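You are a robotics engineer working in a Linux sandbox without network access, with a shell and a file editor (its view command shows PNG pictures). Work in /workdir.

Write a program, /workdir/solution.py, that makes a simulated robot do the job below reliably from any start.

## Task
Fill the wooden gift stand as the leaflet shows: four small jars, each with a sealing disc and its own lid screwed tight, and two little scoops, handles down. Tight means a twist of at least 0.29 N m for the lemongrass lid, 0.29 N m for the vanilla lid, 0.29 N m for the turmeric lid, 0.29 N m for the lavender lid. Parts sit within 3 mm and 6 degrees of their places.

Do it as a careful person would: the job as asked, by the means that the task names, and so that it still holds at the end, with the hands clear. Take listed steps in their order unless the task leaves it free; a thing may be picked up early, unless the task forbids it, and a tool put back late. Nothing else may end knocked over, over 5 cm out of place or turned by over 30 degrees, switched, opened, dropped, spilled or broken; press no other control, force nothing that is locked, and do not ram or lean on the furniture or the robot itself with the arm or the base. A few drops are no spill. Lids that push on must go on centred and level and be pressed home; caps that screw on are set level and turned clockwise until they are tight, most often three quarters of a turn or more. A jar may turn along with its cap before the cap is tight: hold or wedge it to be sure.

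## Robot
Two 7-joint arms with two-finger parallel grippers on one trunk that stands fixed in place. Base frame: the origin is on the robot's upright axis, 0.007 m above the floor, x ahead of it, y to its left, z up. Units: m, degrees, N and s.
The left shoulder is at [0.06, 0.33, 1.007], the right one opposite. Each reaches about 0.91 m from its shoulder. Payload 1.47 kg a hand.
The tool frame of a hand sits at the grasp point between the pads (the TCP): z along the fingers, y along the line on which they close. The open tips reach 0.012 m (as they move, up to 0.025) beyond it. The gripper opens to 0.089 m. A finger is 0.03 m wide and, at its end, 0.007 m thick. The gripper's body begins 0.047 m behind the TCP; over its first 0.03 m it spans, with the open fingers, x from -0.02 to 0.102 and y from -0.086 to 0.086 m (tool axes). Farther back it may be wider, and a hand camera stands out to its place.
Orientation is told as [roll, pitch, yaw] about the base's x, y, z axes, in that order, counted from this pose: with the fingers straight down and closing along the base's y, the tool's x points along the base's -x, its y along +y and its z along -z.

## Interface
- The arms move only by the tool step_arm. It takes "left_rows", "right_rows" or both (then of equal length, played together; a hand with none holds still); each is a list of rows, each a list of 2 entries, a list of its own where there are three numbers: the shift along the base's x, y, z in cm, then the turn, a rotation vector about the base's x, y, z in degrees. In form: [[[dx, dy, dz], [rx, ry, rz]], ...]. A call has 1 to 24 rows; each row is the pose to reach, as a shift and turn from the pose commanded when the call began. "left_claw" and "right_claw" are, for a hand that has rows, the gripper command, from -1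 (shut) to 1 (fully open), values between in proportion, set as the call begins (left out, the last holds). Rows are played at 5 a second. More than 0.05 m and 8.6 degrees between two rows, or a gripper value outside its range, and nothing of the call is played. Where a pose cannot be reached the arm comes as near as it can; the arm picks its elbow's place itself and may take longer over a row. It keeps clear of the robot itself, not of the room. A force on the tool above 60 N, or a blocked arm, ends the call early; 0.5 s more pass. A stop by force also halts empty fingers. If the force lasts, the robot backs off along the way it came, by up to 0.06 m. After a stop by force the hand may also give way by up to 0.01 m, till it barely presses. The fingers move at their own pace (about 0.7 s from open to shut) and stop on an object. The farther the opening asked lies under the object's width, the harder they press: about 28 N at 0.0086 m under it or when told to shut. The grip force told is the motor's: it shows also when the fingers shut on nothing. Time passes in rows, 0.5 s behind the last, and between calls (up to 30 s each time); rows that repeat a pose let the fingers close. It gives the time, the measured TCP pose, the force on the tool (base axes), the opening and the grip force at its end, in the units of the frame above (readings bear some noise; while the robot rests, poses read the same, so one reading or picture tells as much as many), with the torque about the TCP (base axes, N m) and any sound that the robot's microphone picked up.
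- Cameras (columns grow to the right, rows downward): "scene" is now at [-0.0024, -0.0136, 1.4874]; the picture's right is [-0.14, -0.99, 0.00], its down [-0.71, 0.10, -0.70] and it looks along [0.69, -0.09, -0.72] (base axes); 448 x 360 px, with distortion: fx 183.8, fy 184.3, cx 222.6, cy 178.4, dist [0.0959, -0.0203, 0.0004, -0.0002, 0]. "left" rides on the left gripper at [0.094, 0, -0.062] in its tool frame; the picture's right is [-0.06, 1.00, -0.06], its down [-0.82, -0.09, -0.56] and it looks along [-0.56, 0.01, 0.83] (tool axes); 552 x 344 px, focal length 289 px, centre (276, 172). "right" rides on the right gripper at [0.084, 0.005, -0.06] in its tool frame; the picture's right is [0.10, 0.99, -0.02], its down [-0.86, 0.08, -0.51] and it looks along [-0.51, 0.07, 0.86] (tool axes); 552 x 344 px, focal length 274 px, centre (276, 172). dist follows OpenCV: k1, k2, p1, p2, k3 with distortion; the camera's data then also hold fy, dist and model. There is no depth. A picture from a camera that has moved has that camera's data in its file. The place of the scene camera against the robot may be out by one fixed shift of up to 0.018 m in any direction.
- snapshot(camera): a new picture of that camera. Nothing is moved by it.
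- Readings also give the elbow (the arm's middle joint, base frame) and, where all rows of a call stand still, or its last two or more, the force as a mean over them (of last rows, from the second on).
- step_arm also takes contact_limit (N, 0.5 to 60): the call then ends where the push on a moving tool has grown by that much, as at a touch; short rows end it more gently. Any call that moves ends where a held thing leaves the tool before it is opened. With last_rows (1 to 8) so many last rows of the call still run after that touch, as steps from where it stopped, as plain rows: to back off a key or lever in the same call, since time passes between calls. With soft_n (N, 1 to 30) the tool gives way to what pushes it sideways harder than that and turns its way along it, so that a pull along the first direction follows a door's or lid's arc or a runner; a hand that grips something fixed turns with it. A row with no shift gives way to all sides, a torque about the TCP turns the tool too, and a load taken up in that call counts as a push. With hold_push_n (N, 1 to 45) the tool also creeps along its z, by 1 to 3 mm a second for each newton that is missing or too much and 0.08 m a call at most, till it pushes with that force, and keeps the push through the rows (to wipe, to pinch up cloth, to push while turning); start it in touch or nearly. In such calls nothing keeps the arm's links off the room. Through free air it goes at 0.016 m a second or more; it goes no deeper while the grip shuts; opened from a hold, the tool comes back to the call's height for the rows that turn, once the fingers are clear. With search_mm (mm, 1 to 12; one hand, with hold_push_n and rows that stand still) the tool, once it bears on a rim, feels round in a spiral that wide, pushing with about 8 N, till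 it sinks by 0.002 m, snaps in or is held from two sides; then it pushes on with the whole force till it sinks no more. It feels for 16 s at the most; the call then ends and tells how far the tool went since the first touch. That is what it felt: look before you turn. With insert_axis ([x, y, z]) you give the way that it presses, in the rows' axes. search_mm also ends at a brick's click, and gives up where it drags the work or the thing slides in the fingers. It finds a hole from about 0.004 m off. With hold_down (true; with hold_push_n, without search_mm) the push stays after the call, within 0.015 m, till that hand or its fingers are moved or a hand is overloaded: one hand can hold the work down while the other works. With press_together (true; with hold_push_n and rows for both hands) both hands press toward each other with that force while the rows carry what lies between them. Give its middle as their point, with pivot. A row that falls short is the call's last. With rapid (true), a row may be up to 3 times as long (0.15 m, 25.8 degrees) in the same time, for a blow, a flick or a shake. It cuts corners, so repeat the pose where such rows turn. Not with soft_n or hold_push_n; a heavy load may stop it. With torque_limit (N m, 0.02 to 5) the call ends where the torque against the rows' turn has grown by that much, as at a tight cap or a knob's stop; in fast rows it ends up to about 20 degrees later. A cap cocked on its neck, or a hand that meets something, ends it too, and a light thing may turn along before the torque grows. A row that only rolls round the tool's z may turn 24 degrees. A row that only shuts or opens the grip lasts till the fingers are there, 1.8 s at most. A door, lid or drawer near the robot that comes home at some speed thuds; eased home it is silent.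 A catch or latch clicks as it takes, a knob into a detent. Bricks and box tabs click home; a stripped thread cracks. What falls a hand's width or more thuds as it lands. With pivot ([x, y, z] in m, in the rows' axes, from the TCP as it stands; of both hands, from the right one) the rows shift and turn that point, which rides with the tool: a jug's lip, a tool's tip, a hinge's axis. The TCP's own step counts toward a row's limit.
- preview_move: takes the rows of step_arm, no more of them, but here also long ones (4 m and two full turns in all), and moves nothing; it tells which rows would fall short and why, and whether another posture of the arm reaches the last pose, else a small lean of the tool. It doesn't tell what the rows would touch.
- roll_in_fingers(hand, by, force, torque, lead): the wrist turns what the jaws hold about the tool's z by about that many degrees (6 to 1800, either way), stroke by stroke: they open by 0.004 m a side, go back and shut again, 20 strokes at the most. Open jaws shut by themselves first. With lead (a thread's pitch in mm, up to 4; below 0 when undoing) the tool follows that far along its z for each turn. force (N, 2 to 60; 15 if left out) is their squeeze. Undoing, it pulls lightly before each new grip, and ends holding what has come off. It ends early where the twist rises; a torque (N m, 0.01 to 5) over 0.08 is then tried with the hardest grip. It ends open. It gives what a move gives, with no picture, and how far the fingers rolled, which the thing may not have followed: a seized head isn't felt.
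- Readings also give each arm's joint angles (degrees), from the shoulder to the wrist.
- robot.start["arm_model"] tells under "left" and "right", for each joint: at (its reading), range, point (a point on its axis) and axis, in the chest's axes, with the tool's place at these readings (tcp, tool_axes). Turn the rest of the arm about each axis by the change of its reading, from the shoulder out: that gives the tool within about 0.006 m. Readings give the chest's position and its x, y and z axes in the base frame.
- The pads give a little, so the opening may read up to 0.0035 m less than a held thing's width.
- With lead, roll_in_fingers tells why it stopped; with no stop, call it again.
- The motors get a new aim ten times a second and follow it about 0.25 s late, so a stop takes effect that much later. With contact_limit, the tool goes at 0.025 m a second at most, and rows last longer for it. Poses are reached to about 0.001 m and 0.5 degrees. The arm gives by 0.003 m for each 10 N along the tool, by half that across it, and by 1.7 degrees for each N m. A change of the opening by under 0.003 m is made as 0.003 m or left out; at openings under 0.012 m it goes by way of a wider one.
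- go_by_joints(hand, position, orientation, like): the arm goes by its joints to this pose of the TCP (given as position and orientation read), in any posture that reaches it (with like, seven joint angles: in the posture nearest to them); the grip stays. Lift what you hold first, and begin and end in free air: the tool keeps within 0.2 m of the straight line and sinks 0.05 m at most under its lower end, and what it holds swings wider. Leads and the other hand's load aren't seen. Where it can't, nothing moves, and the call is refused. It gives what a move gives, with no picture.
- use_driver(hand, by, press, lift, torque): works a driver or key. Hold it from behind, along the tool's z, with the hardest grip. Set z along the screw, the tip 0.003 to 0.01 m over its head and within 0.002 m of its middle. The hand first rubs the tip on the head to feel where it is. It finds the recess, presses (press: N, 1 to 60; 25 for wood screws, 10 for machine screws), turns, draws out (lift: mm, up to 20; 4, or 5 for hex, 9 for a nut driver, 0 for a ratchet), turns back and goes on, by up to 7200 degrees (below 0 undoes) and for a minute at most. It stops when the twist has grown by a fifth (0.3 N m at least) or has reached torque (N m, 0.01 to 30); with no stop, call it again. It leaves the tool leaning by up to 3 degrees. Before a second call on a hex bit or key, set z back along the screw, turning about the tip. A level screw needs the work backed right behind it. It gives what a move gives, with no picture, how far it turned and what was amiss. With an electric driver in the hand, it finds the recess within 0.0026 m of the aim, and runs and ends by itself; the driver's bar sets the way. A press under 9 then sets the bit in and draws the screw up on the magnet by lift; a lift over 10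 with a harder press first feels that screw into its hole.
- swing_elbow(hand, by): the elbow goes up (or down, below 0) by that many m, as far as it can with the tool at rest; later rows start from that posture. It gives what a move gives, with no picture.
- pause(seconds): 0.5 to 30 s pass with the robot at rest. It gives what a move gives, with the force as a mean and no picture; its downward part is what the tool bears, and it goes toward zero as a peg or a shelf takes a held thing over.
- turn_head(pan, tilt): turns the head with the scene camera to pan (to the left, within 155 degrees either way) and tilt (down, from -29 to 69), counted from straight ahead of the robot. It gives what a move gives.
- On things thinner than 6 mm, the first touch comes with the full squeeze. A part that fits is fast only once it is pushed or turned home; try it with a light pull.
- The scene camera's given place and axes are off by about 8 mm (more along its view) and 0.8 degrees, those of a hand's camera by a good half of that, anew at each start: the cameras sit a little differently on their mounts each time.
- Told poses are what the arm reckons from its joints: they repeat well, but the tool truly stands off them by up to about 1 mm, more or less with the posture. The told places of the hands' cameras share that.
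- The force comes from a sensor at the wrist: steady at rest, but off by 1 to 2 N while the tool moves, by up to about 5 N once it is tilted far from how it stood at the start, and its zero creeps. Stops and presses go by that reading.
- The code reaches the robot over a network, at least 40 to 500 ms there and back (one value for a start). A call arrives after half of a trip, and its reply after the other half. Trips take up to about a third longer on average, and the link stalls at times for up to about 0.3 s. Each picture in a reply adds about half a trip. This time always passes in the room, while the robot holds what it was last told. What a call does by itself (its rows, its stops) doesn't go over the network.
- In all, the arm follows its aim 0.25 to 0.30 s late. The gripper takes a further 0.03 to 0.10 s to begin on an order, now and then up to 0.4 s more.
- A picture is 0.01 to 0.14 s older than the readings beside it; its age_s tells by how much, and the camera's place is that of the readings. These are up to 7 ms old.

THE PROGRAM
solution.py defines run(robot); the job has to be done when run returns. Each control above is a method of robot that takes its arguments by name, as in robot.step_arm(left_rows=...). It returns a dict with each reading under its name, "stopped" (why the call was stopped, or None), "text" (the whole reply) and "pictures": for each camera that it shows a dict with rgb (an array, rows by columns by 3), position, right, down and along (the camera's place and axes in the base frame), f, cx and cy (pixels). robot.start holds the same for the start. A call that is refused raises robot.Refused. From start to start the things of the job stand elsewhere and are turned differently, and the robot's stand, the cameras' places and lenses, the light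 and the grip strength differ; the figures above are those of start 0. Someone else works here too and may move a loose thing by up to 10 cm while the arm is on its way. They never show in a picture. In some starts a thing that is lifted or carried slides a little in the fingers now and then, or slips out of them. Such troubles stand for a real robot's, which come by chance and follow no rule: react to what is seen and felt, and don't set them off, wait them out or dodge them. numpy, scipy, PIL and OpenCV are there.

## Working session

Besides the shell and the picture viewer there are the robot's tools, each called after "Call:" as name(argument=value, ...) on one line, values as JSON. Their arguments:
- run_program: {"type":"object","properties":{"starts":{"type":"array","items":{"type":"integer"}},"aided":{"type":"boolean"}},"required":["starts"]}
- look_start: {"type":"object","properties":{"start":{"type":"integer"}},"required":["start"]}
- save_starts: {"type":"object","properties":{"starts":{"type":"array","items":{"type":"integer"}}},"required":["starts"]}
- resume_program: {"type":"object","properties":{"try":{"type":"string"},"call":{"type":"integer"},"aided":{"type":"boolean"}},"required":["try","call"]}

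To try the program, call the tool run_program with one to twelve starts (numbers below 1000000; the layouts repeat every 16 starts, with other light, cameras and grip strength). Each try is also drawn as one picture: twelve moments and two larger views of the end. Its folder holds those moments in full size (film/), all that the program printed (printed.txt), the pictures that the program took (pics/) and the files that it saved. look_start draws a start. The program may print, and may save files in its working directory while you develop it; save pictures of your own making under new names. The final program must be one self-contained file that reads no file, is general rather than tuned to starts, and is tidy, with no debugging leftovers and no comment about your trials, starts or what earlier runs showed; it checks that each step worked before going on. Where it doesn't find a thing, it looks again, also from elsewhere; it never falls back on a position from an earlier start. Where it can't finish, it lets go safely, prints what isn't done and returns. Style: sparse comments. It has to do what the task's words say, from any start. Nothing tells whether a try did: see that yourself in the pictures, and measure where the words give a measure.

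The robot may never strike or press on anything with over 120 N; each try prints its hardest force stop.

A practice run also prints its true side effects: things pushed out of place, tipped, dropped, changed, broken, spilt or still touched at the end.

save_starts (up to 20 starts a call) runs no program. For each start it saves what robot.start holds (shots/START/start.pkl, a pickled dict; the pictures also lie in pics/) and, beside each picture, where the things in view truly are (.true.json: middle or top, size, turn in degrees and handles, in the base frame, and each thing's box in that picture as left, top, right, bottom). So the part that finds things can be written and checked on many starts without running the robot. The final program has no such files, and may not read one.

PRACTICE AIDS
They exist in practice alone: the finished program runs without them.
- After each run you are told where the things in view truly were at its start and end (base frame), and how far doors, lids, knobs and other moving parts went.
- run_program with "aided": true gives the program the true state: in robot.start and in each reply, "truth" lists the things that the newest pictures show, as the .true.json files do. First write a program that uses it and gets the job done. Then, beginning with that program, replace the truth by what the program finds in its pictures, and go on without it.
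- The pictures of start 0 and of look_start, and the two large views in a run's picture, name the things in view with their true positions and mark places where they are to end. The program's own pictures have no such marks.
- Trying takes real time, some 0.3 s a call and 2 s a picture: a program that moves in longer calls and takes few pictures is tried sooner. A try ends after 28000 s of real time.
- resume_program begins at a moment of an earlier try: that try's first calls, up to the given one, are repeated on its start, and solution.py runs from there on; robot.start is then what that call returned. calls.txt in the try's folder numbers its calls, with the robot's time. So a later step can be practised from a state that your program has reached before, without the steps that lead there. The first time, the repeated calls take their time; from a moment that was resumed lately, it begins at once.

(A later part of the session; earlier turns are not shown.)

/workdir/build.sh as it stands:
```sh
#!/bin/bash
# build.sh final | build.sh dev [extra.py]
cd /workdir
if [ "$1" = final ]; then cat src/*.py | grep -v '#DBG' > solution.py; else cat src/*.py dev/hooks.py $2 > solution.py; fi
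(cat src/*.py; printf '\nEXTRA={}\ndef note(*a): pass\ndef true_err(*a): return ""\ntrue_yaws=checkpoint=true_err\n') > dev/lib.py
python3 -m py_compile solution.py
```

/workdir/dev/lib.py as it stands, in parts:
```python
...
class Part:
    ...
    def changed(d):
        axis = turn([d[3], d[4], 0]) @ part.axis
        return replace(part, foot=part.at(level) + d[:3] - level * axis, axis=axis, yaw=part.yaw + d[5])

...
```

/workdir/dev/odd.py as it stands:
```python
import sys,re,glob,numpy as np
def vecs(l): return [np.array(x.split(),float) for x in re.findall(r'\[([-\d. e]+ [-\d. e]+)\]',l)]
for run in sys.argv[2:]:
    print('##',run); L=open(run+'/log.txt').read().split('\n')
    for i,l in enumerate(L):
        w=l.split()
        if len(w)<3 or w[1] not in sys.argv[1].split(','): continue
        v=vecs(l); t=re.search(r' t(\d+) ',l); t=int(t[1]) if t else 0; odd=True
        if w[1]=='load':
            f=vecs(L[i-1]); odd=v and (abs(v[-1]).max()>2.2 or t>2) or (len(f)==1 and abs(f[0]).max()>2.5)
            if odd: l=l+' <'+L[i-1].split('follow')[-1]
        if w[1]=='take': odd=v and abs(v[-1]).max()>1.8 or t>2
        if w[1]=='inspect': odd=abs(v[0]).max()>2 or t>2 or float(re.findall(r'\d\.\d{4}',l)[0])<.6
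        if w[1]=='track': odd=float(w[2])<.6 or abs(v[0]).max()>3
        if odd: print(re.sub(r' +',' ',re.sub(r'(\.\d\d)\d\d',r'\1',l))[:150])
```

```bash
cd /workdir && cat > dev/c.sh <<'E'
#!/bin/bash
# c.sh run first last : compact calls + notes
awk -v a=$2 -v b=$3 '{n=$1; gsub(/[\[\]]/,"",n); if (n+0>=a && n+0<=b) print}' /workdir/runs/$1/mycalls.txt | grep -v -E "SOUND|STOP| snap |${4:-XXXX}" | sed -E 's/^([0-9]+) [0-9.]+ /\1 /; s/ q\[[^]]*\]//; s/\[.(stops|hardest).*//; s/, / /g; s/0\.([0-9])/.\1/g; s/ +/ /g; s/\((left|right) hand\): the//; s/force on the tool changed.*/TOUCH/; s/held thing left.*/LEFT/' | cut -c1-165
E
chmod +x dev/c.sh; dev/c.sh 016_start6 364 370 'follow'; echo; dev/c.sh 016_start10 516 520 follow; echo; dev/c.sh 016_start0 162 172; echo; grep -n 'TROUBLE' runs/016_start0/log.txt; python3 dev/odd.py inspect,track,refound runs/016_start{0,4,8}
```

```text
[364] take lid .9931 .9444 .0000 ERR [ .3 .7 -1.2] t0 lemo
365 r [2] [.6868 -.2991 .9713] [.0 35.1 149.9] F[.6 .6 .5] T-.06 w.0668/.0 ngrass lid [.689 -.301 .921] y131 t0 
366 r [4 7] [.6866 -.2989 .942] [.0 35.1 149.9] F[.5 .8 .7] T-.08 w.0668/.1 ngrass lid [.689 -.301 .921] y131 t0 
367 r [2 -1.0] [.6866 -.299 .9422] [.0 35.1 149.9] F[.7 1.0 .4] T-.11 w.0568/28.1 ngrass lid [.689 -.301 .921] y130 t0 
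368 r [7] [.6868 -.2992 .9672] [.0 35.1 149.9] F[.6 .9 .0] T-.1 w.0568/27.6 ngrass lid [.69 -.301 .946] y130 t0 
[369] load lid ERR [-.6 .3 -1.2] t0 lemo
370 r [21] [.6867 -.2914 1.0162] [.2 34.9 151.9] F[.3 .9 .2] T-.08 w.0/19.9 row 4  LEFT
[370] TROUBLE lemongrass lid the lid slipped out of the fingers
[370] == lemongrass lid

516 l [4 8] [.7129 -.0998 .968] [.1 34.9 15.1] F[-.5 -.7 .1] T.09 w.0667/.0 aling disc [.714 -.101 .946] y115 t0 
517 l [2 -1.0] [.7128 -.1001 .9682] [.1 34.9 15.1] F[-.5 -.6 .4] T.07 w.0567/27.2 ngrass lid [.715 -.101 .947] y28 t0 
518 l [3] [.713 -.1004 .9748] [.2 34.7 15.1] F[-1.7 -.4 -.8] T.05 w.0567/27.3 ngrass lid [.715 -.101 .954] y28 t0 
[519] load closed jar ERR [-.2 -.7 -.2] t0 lemo
520 l [11] [.7131 -.1001 1.0175] [.1 35.0 15.1] F[.0 -.3 .1] T.04 w.0/22.9 ngrass lid [.714 -.101 .947] y34 t0 row 5  LEFT
[520] TROUBLE tightening the lemongrass lid the closed jar slipped out of the fingers
[520] == lavender lid

162 r [4 7] [.5276 -.3536 .9291] [.0 2.0 -14.1] F[-.1 .1 .4] T-.01 w.0605/.1 aling disc [.529 -.352 .905] y-179 t0 
163 r [2 .101] [.5274 -.3536 .9301] [.1 19.6 -14.1] F[.1 .6 2.5] T-.04 w.05/3.4 aling disc [.528 -.353 .905] y-178 t0 row 2  LEFT
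164 r [3 .101] [.5277 -.3534 .9287] [-.1 2.2 -14.2] F[-.1 .2 .7] T-.01 w.0508/.1 aling disc [.528 -.353 .905] y-178 t0 row 3  LEFT
165 r [4 .101] [.5281 -.3532 .9297] [.0 2.0 -14.2] F[.4 -.3 2.1] T.0 w.05/2.5 aling disc [.528 -.354 .905] y-177 t0 
166 r [7] [.528 -.353 .9545] [-.1 2.0 -14.2] F[.0 .2 .7] T-.01 w.0491/.8 aling disc [.528 -.353 .929] y-177 t0 
[167] follow .6528 [-1.8 -1.2 -1.8] .6528 [-1.8 -1.2 -1.8] .0000
[167] load disc ERR [.7 .6 2.6] t0 seal
168 r [19] [.5547 -.0714 1.0118] [.0 19.8 -149.9] F[-.2 .3 .6] T-.02 w.0491/.8 aling disc [.555 -.071 .986] y173 t0 
[169] follow .4167 [-1.9 -.6 -1.7] .4167 [-2. -.6 -1.8] .0000
[169] load disc ERR [.4 0. 2.9] t0 seal
[169] track .9481 [.2 .4 0. ] -.0000 ERR [-.7 .2 -.2] t0 gift
[169] under .9931 [ .2 -1. ] ERR [-.5 -.3 -.2] t0 lemo
170 r [4] [.6073 -.047 .9967] [.0 19.8 -149.8] F[-.1 .3 .1] T-.01 w.0491/1.2 aling disc [.608 -.047 .971] y173 t0 
[171] follow .6667 [-1.6 -.9 -1.7] .6667 [-1.6 -.9 -1.7] .0000
[171] load disc ERR [0. .4 1.8] t0 seal
172 r [2] [.6073 -.047 .9968] [.0 19.8 -149.9] F[-.4 .5 .4] T-.03 w.0491/.6 aling disc [.608 -.047 .972] y173 t0 

124:[213] TROUBLE vanilla disc the disc is not in the fingers as it should be
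212:[338] TROUBLE turmeric lid the lid did not go home
288:[495] TROUBLE tightening the lemongrass lid the closed jar slipped out of the fingers
373:[664] TROUBLE tightening the lavender lid the hand fell short of its goal
## runs/016_start0
[156] inspect disc 0.80 [ 0.1 -0.3 4.1] 8.80 ERR [-0.7 -1.8 3.8] t10 seal
[198] inspect disc 0.70 [ 0.6 -0.1 4. ] 6.90 ERR [ 0.4 -1.2 3.7] t12 seal
[216] refound 1.00 ERR [-0.1 0.1 -0.2] t0 gift
[341] refound 0.98 ERR [-1. 0.7 -0.2] t0 gift
[498] refound 0.97 ERR [ 0.2 0.4 -0.2] t0 gift
[667] refound 0.95 ERR [ 0.6 0.3 -0.2] t0 gift
[868] inspect scoop 0.90 [ 0.4 -0.4 -2.8] 0.00 ERR [-0.2 0.7 -1. ] t0 litt
## runs/016_start4
[258] inspect lid 0.80 [ 0.1 -0.1 3.1] 1.70 ERR [ 0.3 -0.8 -0.3] t0 turm
[473] refound 1.00 ERR [ 0.1 -0.6 0.5] t0 gift
[565] refound 0.99 ERR [-0.4 -1.5 0.5] t0 gift
[683] refound 1.00 ERR [-0.2 -0.3 0.5] t0 gift
[738] inspect lid 0.76 [0.2 0.5 4.3] 2.10 ERR [-0.1 -1. 0.9] t0 lemo
[923] refound 1.00 ERR [-0.5 -0.9 0.5] t0 gift
[1022] refound 1.00 ERR [-0.3 -0.8 0.5] t0 gift
[1055] refound 1.00 ERR [-0.2 -0.5 0.5] t0 gift
[1276] inspect lid 0.95 [ 0.5 -0.4 3.2] 0.40 ERR [-0.3 -0.6 -1.3] t0 vani
[1297] refound 1.00 ERR [-0.5 -1.2 0.5] t0 gift
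[1315] refound 1.00 ERR [-0.3 -1. 0.5] t0 gift
[1348] refound 1.00 ERR [-0.6 -1. 0.5] t0 gift
[1399] refound 0.96 ERR [-0.6 -1.4 0.5] t0 gift
[1429] refound 0.97 ERR [-0.6 -1.1 0.5] t0 gift
## runs/016_start8
[135] inspect jar 0.57 [ 0.7 -0.4 1.3] 0.00 ERR [-0.5 -0.1 1.5] t0 vani
[260] refound 1.00 ERR [0.6 0. 0.1] t0 gift
[276] refound 1.00 ERR [0.4 0.1 0.1] t0 gift
[292] refound 1.00 ERR [0.4 0.2 0.1] t0 gift
[325] refound 1.00 ERR [0.3 0.1 0.1] t0 gift
[358] refound 0.99 ERR [0.3 0.2 0.1] t0 gift
[391] refound 0.99 ERR [-0.3 0.1 0.1] t0 gift
[449] refound 1.00 ERR [0.1 1. 0.1] t0 gift
[465] refound 1.00 ERR [0. 1.4 0.1] t0 gift
[481] refound 1.00 ERR [0. 1.3 0.1] t0 gift
[514] refound 1.00 ERR [-0. 0.1 0.1] t0 gift
[547] refound 1.00 ERR [ 0. -0.1 0.1] t0 gift
[580] refound 1.00 ERR [-0.1 0.1 0.1] t0 gift
[657] refound 1.00 ERR [-0.6 0.4 0.1] t0 gift
[690] refound 1.00 ERR [-0.4 0.2 0.1] t0 gift
[723] refound 0.99 ERR [-0.3 0.8 0.1] t0 gift
[748] track 0.57 [-0.6 -0.5 0. ] -0.00 ERR [-0.9 0.3 0.1] t0 gift
[837] refound 1.00 ERR [-0.5 0.8 0.1] t0 gift
[870] refound 1.00 ERR [0. 1. 0.1] t0 gift
[903] refound 1.00 ERR [0.2 0.1 0.1] t0 gift
[936] inspect scoop 1.00 [ 0.4 0.5 -2.3] 0.00 ERR [-1.2 0.3 -0.2] t0 litt
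```

```bash
cd /workdir && wc -l src/*.py dev/*.py dev/*.sh build.sh && cat src/a_core.py
```

```text
   338 src/a_core.py
   167 src/b_vision.py
   291 src/c_things.py
   216 src/d_room.py
   414 src/e_job.py
    55 dev/base0.py
    53 dev/collect.py
    29 dev/evalspot.py
    72 dev/hooks.py
  1431 dev/lib.py
    15 dev/odd.py
    32 dev/off.py
    14 dev/scenes.py
    12 dev/settle.py
    12 dev/tile.py
    35 dev/x1.py
     3 dev/c.sh
     6 build.sh
  3195 total
"""Fills the gift stand in the leaflet's order: jars, sealing discs, lids, scoops."""
from copy import copy
from dataclasses import dataclass, field, replace
from functools import cached_property, lru_cache
from itertools import permutations, product

import cv2
import numpy as np
from scipy.ndimage import gaussian_filter1d, maximum_filter
from scipy.optimize import least_squares, linear_sum_assignment
from scipy.spatial.distance import cdist
from scipy.spatial.transform import Rotation

UP = np.array([0.0, 0.0, 1.0])
SIDES = ("left", "right")
FLAVOURS = ("lemongrass", "vanilla", "turmeric", "lavender")


@dataclass(frozen=True, eq=False)
class Kind:
    """A sort of round part. Lengths are in metres, heights counted from its foot."""
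    name: str
    radius: float
    height: float
    circles: tuple  # height and radius of the edges that show from above
    coloured: tuple  # height, inner and outer radius of the ring that gives its tint
    clear_enough: float  # the share of its edges that a picture has to show
    seat: float  # where its foot ends, above the stand's top
    grasp: tuple  # height of the pads' lowest corner, and of their middle above that
    opening: float
    squeeze: float = 0.0
    landing: float = 0.0  # how far above its seat it is let go or begins to turn
    entry: float = 0.012  # how much higher it stops when it misses the way in

    def __str__(self):
        return self.name


JAR = Kind("jar", 0.027, 0.046, ((0.0444, 0.0257), (0.034, 0.0234)), (0.036, 0.006, 0.017), 0.54,
           seat=-0.012, grasp=(0.018, 0.012), opening=0.067)
DISC = Kind("disc", 0.025, 0.0092, ((0.009, 0.0252),), (0.009, 0.019, 0.023), 0.78,
            seat=0.0258, grasp=(0.002, 0.0065), opening=0.060, squeeze=0.049, landing=0.0045, entry=0.007)
LID = Kind("lid", 0.0285, 0.013, ((0.0135, 0.0177), (0.0126, 0.0284)), (0.013, 0.020, 0.026), 0.65,
           seat=0.025, grasp=(0.002, 0.007), opening=0.067, landing=0.0043, entry=0.0045)
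CLOSED_JAR = Kind("closed jar", 0.0285, 0.050, ((0.0505, 0.0177), (0.0496, 0.0284)), (0.050, 0.020, 0.026), 0.65,
                  seat=-0.012, grasp=(0.038, 0.007), opening=0.067)
SCOOP = Kind("scoop", 0.0095, 0.070, ((0.057, 0.00773),), (0.054, 0.002, 0.007), 0.69,
             seat=-0.012, grasp=(0.03, 0.014), opening=0.033)

FILLING_HEIGHT, PATTERN_STEP = 0.035, 0.0003
SCOOP_SLANT = 1.39
STAND_HALF, STAND_HEIGHT = np.array([0.12, 0.09]), 0.018
POCKETS, POCKET_RADIUS = list(product((-0.0425, 0.0425), repeat=2)), 0.0276
DOT_RADIUS, DOT_DEPTH = 0.020, 0.0115
HOLES, HOLE_RADIUS = [(-0.105, 0.0), (0.105, 0.0)], 0.008
LEAFLET_WIDTH, LEAFLET_DEPTH, LEAFLET_HEIGHT = 0.42, 0.186, 0.265
BOARD_HEIGHT = 0.008
WORKTOP_GUESS = 0.9

# Tints under neutral light, with the stand's wood as the measure of brightness.
WOOD = np.array([0.18, 0.38, 0.0])
PAINTS = dict(zip(FLAVOURS, np.array([[-0.42, 0.52, -0.5], [0.12, 0.83, 0.1], [0.6, 1.2, -0.2], [0.28, -0.4, -0.5]])))
SCRUBS = dict(zip(FLAVOURS, np.array([[0.13, 0.59, -0.7], [0.24, 0.43, -0.3], [0.49, 0.88, -0.4], [0.24, -0.03, -0.6]])))
TINT_WEIGHTS = np.array([1.0, 0.5, 0.2])

TRIES = 3
THREAD_TURN, TWIST_STROKE = 370, 30
TIGHT_TWIST = 0.46  # N m: the 0.29 that is asked, and room for the sensors' noise
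PECKS = [np.zeros(3)] + [radius * np.array([np.cos(a), np.sin(a), 0]) for radius, count in ((0.0011, 6), (0.0022, 10))
                         for a in np.linspace(0, 2 * np.pi, count, endpoint=False)]
SUPPLIES = {"left": (JAR, SCOOP), "right": (DISC, LID)}
SURVEY_SPOTS = ((0, 0.27), (-0.09, 0.2), (0.09, 0.2), (0.09, 0.36), (-0.09, 0.36), (0, 0.08), (0, 0.46))
SETUP_VIEWS = ((0.3, 0, 30, 0), (0.25, 0, 50, 0), (0.24, 25, 30, 25), (0.26, 0, 10, 95),
               (0.23, 0, 5, 0), (0.24, -25, 30, -25), (0.26, 0, 10, -95))

SPARE_HEIGHT = 0.012  # kept free under whatever is carried
FULL_OPENING, CLASP_OPENING = 0.089, 0.08
UPPER_ARM, FOREARM, WRIST_OFFSET, HAND_LENGTH = 0.2977, 0.351, 0.076, 0.2468


class Trouble(Exception):
    """A step did not work."""


def unit(v):
    return v / max(np.linalg.norm(v), 1e-9)


def flat(v):
    return np.array([v[0], v[1], 0.0])


def gap(a, b):
    return float(np.hypot(a[0] - b[0], a[1] - b[1]))


def heading(yaw):
    return np.array([np.cos(np.radians(yaw)), np.sin(np.radians(yaw)), 0.0])


def bearing(v):
    return float(np.degrees(np.arctan2(v[1], v[0])))


def angle(a, b):
    return float(np.degrees(np.arccos(np.clip(unit(a) @ unit(b), -1, 1))))


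def turn(rotvec):
    return Rotation.from_rotvec(rotvec, degrees=True).as_matrix()


def rotvec(R):
    return Rotation.from_matrix(R).as_rotvec(degrees=True)


def align(a, b):
    return turn(unit(np.cross(a, b)) * angle(a, b))


def attitude(yaw, tilt, spin=0.0):
    """Tool axes with the fingers leaning by tilt toward yaw, the camera on that side."""
    return Rotation.from_euler("ZYZ", [yaw, -tilt, spin], degrees=True).as_matrix() * [1, -1, -1]


def between(a, b, share):
    return a[0] + (b[0] - a[0]) * share, turn(rotvec(b[1] @ a[1].T) * share) @ a[1]


def raised(pose, by):
    return pose[0] + by * UP, pose[1]


def path(start, goals, step):
    poses = []
    for goal in goals:
        count = max(np.linalg.norm(goal[0] - start[0]) / step, np.linalg.norm(rotvec(goal[1] @ start[1].T)) / 7, 1)
        poses += [between(start, goal, share) for share in np.linspace(0, 1, int(np.ceil(count)) + 1)[1:]]
        poses.append(goal)
        start = goal
    return poses


def arc(pose, centre, by, step, sink=0.0):
    """The poses of a hand that turns about the upright through centre."""
    shares = np.linspace(0, 1, int(np.ceil(abs(by) / step)) + 1)[1:]
    turns = [turn(by * share * UP) for share in shares]
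    return [(centre + T @ (pose[0] - centre) - sink * share * UP, T @ pose[1]) for share, T in zip(shares, turns)]


def tip_reach(opening):
    """How far the fingertips stand beyond the TCP; they swing on 55 mm links."""
    return np.sqrt(0.055 ** 2 - (opening / 2 - 0.009) ** 2) - 0.030


def finger_boxes(opening):
    y, z = opening / 2, tip_reach(opening)
    boxes = [((-0.015, 0.015), (y, y + 0.007), (z - 0.038, z)),
             ((-0.009, 0.009), (y + 0.004, y + 0.0125), (z - 0.042, z - 0.008)),
             ((-0.014, 0.014), (y + 0.002, y + 0.018), (z - 0.058, z - 0.042))]
    return boxes + [(bx, (-by[1], -by[0]), bz) for bx, by, bz in boxes]


@lru_cache(maxsize=None)
def hand_points(opening_mm):
    """Points on the hand in its tool frame, each with the room it needs."""
    opening = opening_mm / 1000

    def box(spans, step, room):
        axes = [np.linspace(a, b, int(np.ceil((b - a) / step)) + 1) for a, b in spans]
        return [(*q, room) for q in product(*axes) if any(c in span for c, span in zip(q, spans))]

    points = [q for spans in finger_boxes(opening) for q in box(spans, 0.008, 0.0)]
    y, z = opening / 2, tip_reach(opening)
    for sign, share in product((-1, 1), np.linspace(0, 1, 7)):
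        points.append((0, sign * (y + 0.011 + 0.031 * share), z - 0.047 - 0.028 * share, 0.010))
    points += box(((-0.022, 0.022), (-0.052, 0.052), (-0.09, -0.047)), 0.015, 0.004)
    points += box(((-0.035, 0.035), (-0.048, 0.048), (-0.15, -0.09)), 0.025, 0.006)
    points += box(((-0.055, -0.03), (-0.015, 0.015), (-0.12, -0.08)), 0.015, 0.004)
    points += box(((0.075, 0.112), (-0.018, 0.018), (-0.095, -0.058)), 0.013, 0.004)
    points += [(0, 0, -back, 0.058) for back in np.arange(0.16, 0.29, 0.03)]
    return np.array(points)


def grasp_pose(point, yaw, tilt, width, touch):
    """The pose that holds an upright cylinder with the pads' lowest corner level with point.

    The pads are centred on its axis at the height touch above that corner."""
    R, slope = attitude(yaw, tilt), np.tan(np.radians(max(tilt, 1)))
    back = touch * slope
    ahead = min(touch / slope, 0.03 * np.hypot(1, slope) - back)
    return point - (ahead - back) / 2 * heading(yaw) - R @ [-0.015, 0, tip_reach(width)], R


class Arm:
    def __init__(self, robot, readings, side):
        self.robot, self.readings, self.side = robot, readings, side
        model = robot.start["arm_model"][side]
        self.shoulder = np.array(readings["chest position"]) + model["point"][0]
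        self.roll_sense = np.sign(np.dot(model["axis"][6], model["tool_axes"][2]))
        self.aim, self.aim_trust = self.pose, 1
        picture, (p, R) = robot.start["pictures"][side], self.pose
        self.eye, self.gaze = (picture["position"] - p) @ R, picture["along"] @ R
        self.camera_fix = np.zeros(6)
        self.cast = np.zeros(3)
        self.load = None
        sign = 1 if side == "left" else -1
        self.rest = (self.shoulder + [0.30, sign * 0.08, 0.21], attitude(0, 5))

    def read(self, name):
        return np.array(self.readings[f"{self.side}_{name}"], float)

    @property
    def pose(self):
        R = Rotation.from_euler("xyz", self.read("orientation"), degrees=True).as_matrix()
        return self.read("position"), R * [-1, 1, -1]

    @property
    def opening(self):
        return float(self.read("grip_width"))

    @property
    def resting(self):
        return np.linalg.norm(self.pose[0] - self.rest[0]) < 0.01

    def twist(self, centre):
        """The torque on the tool about the upright through centre."""
        return (self.read("wrist_torque") + np.cross(self.pose[0] - centre, self.read("contact_force")))[2]

    def unwound(self):
        """The tool's axes with the last joint in the middle of its range."""
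        return self.pose[1] @ turn(-self.read("joint angles")[6] * self.roll_sense * UP)

    def bearing_of(self, point):
        return bearing(point - self.shoulder)

    def posture(self, pose):
        """With the elbow up: wrist, elbow and a cost that grows toward the arm's limits."""
        p, R = pose
        z = R[:, 2]
        flange = p - HAND_LENGTH * z
        fore = unit(flat(flange - self.shoulder)) - 0.5 * UP
        offset = np.zeros(3)
        for _ in range(6):
            offset = unit(offset + unit(fore - z * (fore @ z)))
            wrist = flange - WRIST_OFFSET * offset
            span = np.linalg.norm(wrist - self.shoulder)
            line = (wrist - self.shoulder) / span
            along = min((span ** 2 + UPPER_ARM ** 2 - FOREARM ** 2) / (2 * span), UPPER_ARM)
            rise = np.sqrt(max(UPPER_ARM ** 2 - along ** 2, 0))
            elbow = self.shoulder + along * line + rise * unit(UP - line * line[2])
            fore = unit(wrist - elbow)
            fore = unit(fore - 0.226 * unit(UP - fore * fore[2]))
        bend = angle(fore, z)
        twist = angle(z - fore * (fore @ z), fore * fore[2] - UP)
        roll = angle(offset, R[:, 0])
        if not 0.2 < span < 0.640 or bend < 12 or twist > 145 or roll > 160:
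            return wrist, elbow, np.inf
        cost = (max(span - 0.615, 0) / 0.012) ** 2 + (max(32 - bend, 0) / 12) ** 2
        return wrist, elbow, cost + (max(twist - 100, 0) / 30) ** 2 + (max(roll - 130, 0) / 20) ** 2

    def strain(self, pose):
        return self.posture(pose)[2]

    def call(self, control, **arguments):
        try:
            reply = getattr(self.robot, control)(**arguments)
        except self.robot.Refused as refusal:
            raise Trouble(f"{control} was refused: {refusal}") from None
        self.readings.update(reply)
        return reply

    def rebase(self):
        self.aim, self.aim_trust = self.pose, 1

    def step(self, poses, opening, options):
        p0, R0 = self.aim
        options[f"{self.side}_rows"] = [[(100 * (p - p0)).tolist(), rotvec(R @ R0.T).tolist()] for p, R in poses]
        if opening is not None:
            options[f"{self.side}_claw"] = float(np.clip(2 * opening / FULL_OPENING - 1, -1, 1))
        stopped = self.call("step_arm", **options)["stopped"]
        self.aim = poses[-1]
        # The commanded pose is not told: after a stop it is averaged from the readings.
        if stopped:
            self.rebase()
        elif np.linalg.norm(self.read("contact_force")) < 3:
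            self.aim_trust = min(self.aim_trust + 1, 6)
            self.aim = between(self.aim, self.pose, 1 / self.aim_trust)
        return stopped

    def play(self, poses, opening=None, **options):
        """Runs the tool through poses. Returns why it stopped early, or None."""
        alarms = 0
        while poses:
            batch, poses = poses[:24], poses[24:]
            stopped = self.step(batch, opening, options)
            if not stopped:
                continue
            alarms += 1
            if "left the tool" not in stopped or alarms > 3:
                return stopped
            self.feel_load()
            reached = np.argmin([np.linalg.norm(p - self.aim[0]) + 0.1 * np.linalg.norm(R - self.aim[1])
                                 for p, R in batch])
            ahead = batch[reached:] + poses
            poses = path(self.aim, ahead[:1], 0.01) + ahead[1:]
        return None

    def feel_load(self):
        if self.load and self.opening < 2 * self.load.kind.radius - 0.009:
            lost, self.load = self.load, None
            raise Trouble(f"the {lost.kind} slipped out of the fingers")

    def move(self, *goals, step=0.04, **options):
        return self.play(path(self.aim, goals, step), **options)

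    def grip(self, opening):
        return self.play([self.aim] * 2, opening)

    def look(self):
        return View(self, self.call("snapshot", camera=self.side)["pictures"][self.side])

    def hold(self, part):
        """Notes a part as the load; the pads centre it between them."""
        p, R = self.pose
        axis = unit(part.axis @ R * [1, 0, 1])
        top = (part.top - p) @ R * [1, 0, 1]
        self.load = replace(part, foot=top - part.kind.height * axis, axis=axis, yaw=part.yaw - bearing(R[:, 1]))

    def held(self, pose=None):
        p, R = pose or self.pose
        return replace(self.load, foot=p + R @ self.load.foot, axis=R @ self.load.axis,
                       yaw=self.load.yaw + bearing(R[:, 1]))

    def bringing(self, foot, R):
        """The pose next to R that stands the load upright on foot."""
        R = align(R @ self.load.axis, UP) @ R
        return foot - R @ self.load.foot, R
```

```bash
cd /workdir && cat src/d_room.py
```

```text
@dataclass(frozen=True)
class Grasp:
    """A way to take a round part, in whatever place it is."""
    arm: Arm
    yaw: float
    tilt: float
    setback: float = 0.0

    def on(self, part):
        corner, touch = part.kind.grasp
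        p, R = grasp_pose(corner * UP - self.setback * heading(self.yaw), self.yaw, self.tilt,
                          2 * part.kind.radius, touch)
        lean = align(UP, part.axis)
        return part.foot + lean @ p, lean @ R

    def over(self, part):
        return raised(self.on(part), part.kind.height - part.kind.grasp[0] + 0.018)

    def viewing(self, part):
        """The pose that shows the part from nearly straight above, past anything in the fingers."""
        R = attitude(self.yaw, self.tilt)
        sight = attitude(self.yaw, max(self.tilt - 24, 0))[:, 2]
        return part.top - 0.15 * sight - R @ self.arm.eye, R


@dataclass(frozen=True)
class Clasp:
    """A way to hold a jar's body from the side, under its lid."""
    arm: Arm
    yaw: float
    tilt: float

    def on(self, jar, back=0.0):
        R = attitude(self.yaw, self.tilt)
        return jar.at(0.014 - 0.0003 * (90 - self.tilt)) - R @ [0, 0, 0.009 + back], R


class Body:
    """A forearm and hand in a pose, as points with the room that each needs."""

    def __init__(self, arm, pose, opening, laden=False):
        wrist, elbow, self.strain = arm.posture(pose)
        hand = hand_points(round(1000 * opening))
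        self.points = np.r_[pose[0] + hand[:, :3] @ pose[1].T, np.linspace(wrist, elbow, 6)]
        self.girth = np.r_[hand[:, 3], [0.065] * 6]
        if laden and arm.load:
            load = arm.held(pose)
            rim = np.r_[load.kind.radius * spokes(load.axis, 24), np.zeros((1, 3))]
            self.points = np.r_[self.points, load.at(0.01) + rim, load.at(-SPARE_HEIGHT) + rim]
            self.girth = np.r_[self.girth, np.zeros(2 * len(rim))]

    def distance(self, points):
        return (cdist(points, self.points) - self.girth).min(1)


class Room:
    """What is known of the worktop, and how the hands get about above it."""

    def __init__(self, arms):
        self.arms, self.stand, self.leaflet, self.loose = arms, None, None, []

    def other(self, arm):
        return next(other for other in self.arms.values() if other is not arm)

    def clearance(self, arm, pose, opening, spare=None, laden=False, also=()):
        """The least room about an arm; what stands at the point spare does not count."""
        body = Body(arm, pose, opening, laden)
        if not np.isfinite(body.strain):
            return -1.0
        points, girth = body.points, body.girth
        if not self.stand:
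            return float((points[:, 2] - girth).min()) - WORKTOP_GUESS - 0.1
        ahead, _, height = (points - self.stand.at(0, 0, -STAND_HEIGHT)).T
        boards = height + np.where(girth > 0, -2, 1) * BOARD_HEIGHT
        things_behind = np.minimum(np.maximum(0.17 - ahead, height - 0.075), np.maximum(0.29 - ahead, height - 0.2))
        distances = [boards, things_behind, self.stand.distance(points) + 0.004]
        distances += [part.distance(points) for part in self.loose + self.stand.parts()
                      if gap(part.foot, pose[0]) < 0.4 and (spare is None or gap(part.foot, spare) > 0.012)]
        distances += [thing.distance(points) for thing in (self.leaflet, *also) if thing]
        return float((np.min(distances, 0) - girth).min())

    def cost(self, arm, pose, opening, spare=None):
        room = self.clearance(arm, pose, opening, spare)
        return arm.strain(pose) + crowding(room) if room > 0.001 else np.inf

    def burden(self, grasp, part):
        arm, opening = grasp.arm, part.kind.opening
        burden = ((grasp.yaw - arm.bearing_of(part.foot)) / 70) ** 2 + ((grasp.tilt - 20) / 20) ** 2
        for pose in (grasp.on(part), grasp.over(part), grasp.viewing(part)):
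            if np.isfinite(burden):
                burden += self.cost(arm, pose, opening, part.foot)
        return burden + 100 * grasp.setback

    def grasps(self, arm, part, tilt, setback=0.0):
        """The burden of each way to face a part."""
        yaws = 10 * (round(arm.bearing_of(part.foot) / 10) + np.arange(-11, 12))
        return {grasp: self.burden(grasp, part) for grasp in (Grasp(arm, yaw, tilt, setback) for yaw in yaws)}

    def plan(self, part, seat):
        """The grasps for taking a part and for putting it home."""
        best, least = None, np.inf
        for arm in sorted(self.arms.values(), key=lambda arm: gap(arm.shoulder, part.foot)):
            for tilt, setback in product(range(15, 51, 5), (0.0, 0.006) if part.kind is SCOOP else (0.0,)):
                takes, puts = self.grasps(arm, part, tilt, setback), self.grasps(arm, seat, tilt, setback)
                if part.kind is LID:
                    puts = {g: puts[g] + sum(min(puts.get(replace(g, yaw=g.yaw - by), 5), 5) for by in (20, 40, 60))
                            for g in puts}
                take, put = min(takes, key=takes.get), min(puts, key=puts.get)
                if takes[take] + puts[put] < least:
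                    best, least = (take, put), takes[take] + puts[put]
            if least < 8:
                break
        if not best:
            raise Trouble(f"no hand can get at the {part.kind}")
        note("plan", part.kind, part.flavour, best[0].arm.side, best[0].tilt, best[0].yaw, best[1].yaw, best[0].setback, round(least, 1), "clear", round(1000 * self.clearance(best[0].arm, best[0].on(part), part.kind.opening, part.foot), 1))  #DBG
        return best

    def plan_twist(self, jar):
        """A grasp on the lid, how far to lift the jar by it, and the other hand's hold on the jar."""
        options = []
        for arm, other in permutations(self.arms.values()):
            grasps = {}
            for tilt in (25, 35, 45):
                burdens = self.grasps(arm, jar, tilt)
                grasps.update({g: (burdens[g] + burdens.get(replace(g, yaw=g.yaw - TWIST_STROKE), np.inf)) / 3
                               for g in burdens})
            for lift, tilt, veer in product((0.045, 0.06, 0.075, 0.09, 0.105, 0.13), (70, 80, 90), range(-90, 91, 15)):
                clasp, lifted = Clasp(other, other.bearing_of(jar.foot) + veer, tilt), replace(jar, foot=jar.at(lift))
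                cost = 120 * lift + sum(self.cost(other, clasp.on(lifted, back), CLASP_OPENING, jar.foot)
                                       for back in (0, 0.035, 0.07)) / 2
                options += [(cost + burden, grasp, lift, clasp) for grasp, burden in grasps.items()
                            if abs(grasp.yaw - TWIST_STROKE / 2 - clasp.yaw) > 90]
        best, least = None, 60
        for cost, grasp, lift, clasp in sorted(options, key=lambda option: option[0]):
            if cost >= least:
                break
            lifted = replace(jar, foot=jar.at(lift))
            holder = Body(clasp.arm, clasp.on(lifted), CLASP_OPENING)
            bulk = holder.girth > 0
            for turned in (grasp, replace(grasp, yaw=grasp.yaw - TWIST_STROKE)):
                turner = Body(grasp.arm, turned.on(lifted), jar.kind.opening)
                apart = (turner.distance(holder.points[bulk]) - holder.girth[bulk]).min()
                cost += turner.strain / 2 + (max(0.036 - apart, 0) / 0.008) ** 2
            if cost < least:
                best, least = (grasp, lift, clasp), cost
        if not best:
            raise Trouble("there is no room for both hands at the jar")
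        note("twistplan", best[0].arm.side, best[0].tilt, best[0].yaw, best[1], best[2].tilt, round(best[2].yaw), round(least, 1))  #DBG
        return best

    def routes(self, arm, goal):
        start = arm.aim
        yield [goal]
        for lift in (0.0, 0.015, 0.03, 0.05, 0.08, 0.12):
            level = max(start[0][2], goal[0][2]) + lift
            yield [raised(pose, level - pose[0][2]) for pose in (start, goal)] + [goal]
        middle = self.stand.centre if self.stand else goal[0]
        for lift, back in product((0.0, 0.04, 0.1), (0.08, 0.16)):
            level = max(start[0][2], goal[0][2], middle[2] + 0.12) + lift
            hub = flat(middle - back * heading(arm.bearing_of(middle))) + level * UP
            turning = [(hub, R) for R in (start[1], attitude(arm.bearing_of(hub), 15), goal[1])]
            for way in (turning[1:2], turning):
                yield [raised(start, lift), *way, raised(goal, lift), goal]

    def travel(self, arm, goal, opening=None):
        """Takes a hand to a pose by the first way that is clear."""
        openings, other = {arm.opening, opening or arm.opening}, self.other(arm)
        also = [] if other.resting else [Body(other, other.aim, other.opening, laden=True)]

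        def room(pose):
            return min(self.clearance(arm, pose, width, laden=True, also=also) for width in openings)

        enough, best, most = min(0.012, room(arm.aim) - 0.001, room(goal) - 0.001), None, -0.5
        for route in self.routes(arm, goal):
            least = min(map(room, path(arm.aim, route, 0.01)))
            if least > most:
                best, most = route, least
            if least >= enough:
                break
        if most < enough: note("tight route", most, enough)  #DBG
        if not best or most < min(enough, 0.003):
            raise Trouble("there is no clear way for the hand")
        stopped = arm.move(*best, step=0.025 if arm.load else 0.04, opening=opening)
        if stopped:
            raise Trouble(f"the hand was stopped on its way: {stopped}")
        if np.linalg.norm(arm.pose[0] - goal[0]) > 0.004:
            arm.rebase()
            raise Trouble("the hand fell short of its goal")

    def park(self, arm):
        if not arm.resting:
            self.travel(arm, arm.rest)

    def look_at(self, arm, point, distance, yaw, tilt, spin=0.0):
        """A view of point from about this direction, or None if the arm cannot get there."""
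        def pose(veer, lean, more):
            R = attitude(yaw + veer, lean, spin)
            return point - R @ (arm.eye + (distance + more) * arm.gaze), R

        costs = {(veer, lean, more): self.cost(arm, pose(veer, lean, more), FULL_OPENING)
                 + (veer / 20) ** 2 + ((lean - tilt) / 10) ** 2 + 20 * more
                 for veer, lean, more in product(range(-40, 41, 20), range(0, 61, 4), (0, 0.08))}
        choice = min(costs, key=costs.get)
        if not np.isfinite(costs[choice]):
            return None
        self.park(self.other(arm))
        self.travel(arm, pose(*choice))
        if not arm.load and arm.opening < 0.05:
            arm.grip(FULL_OPENING)
        return arm.look()


def crowding(room):
    return (max(0.010 - room, 0) / 0.002) ** 2 + (max(0.025 - room, 0) / 0.025) ** 2
```

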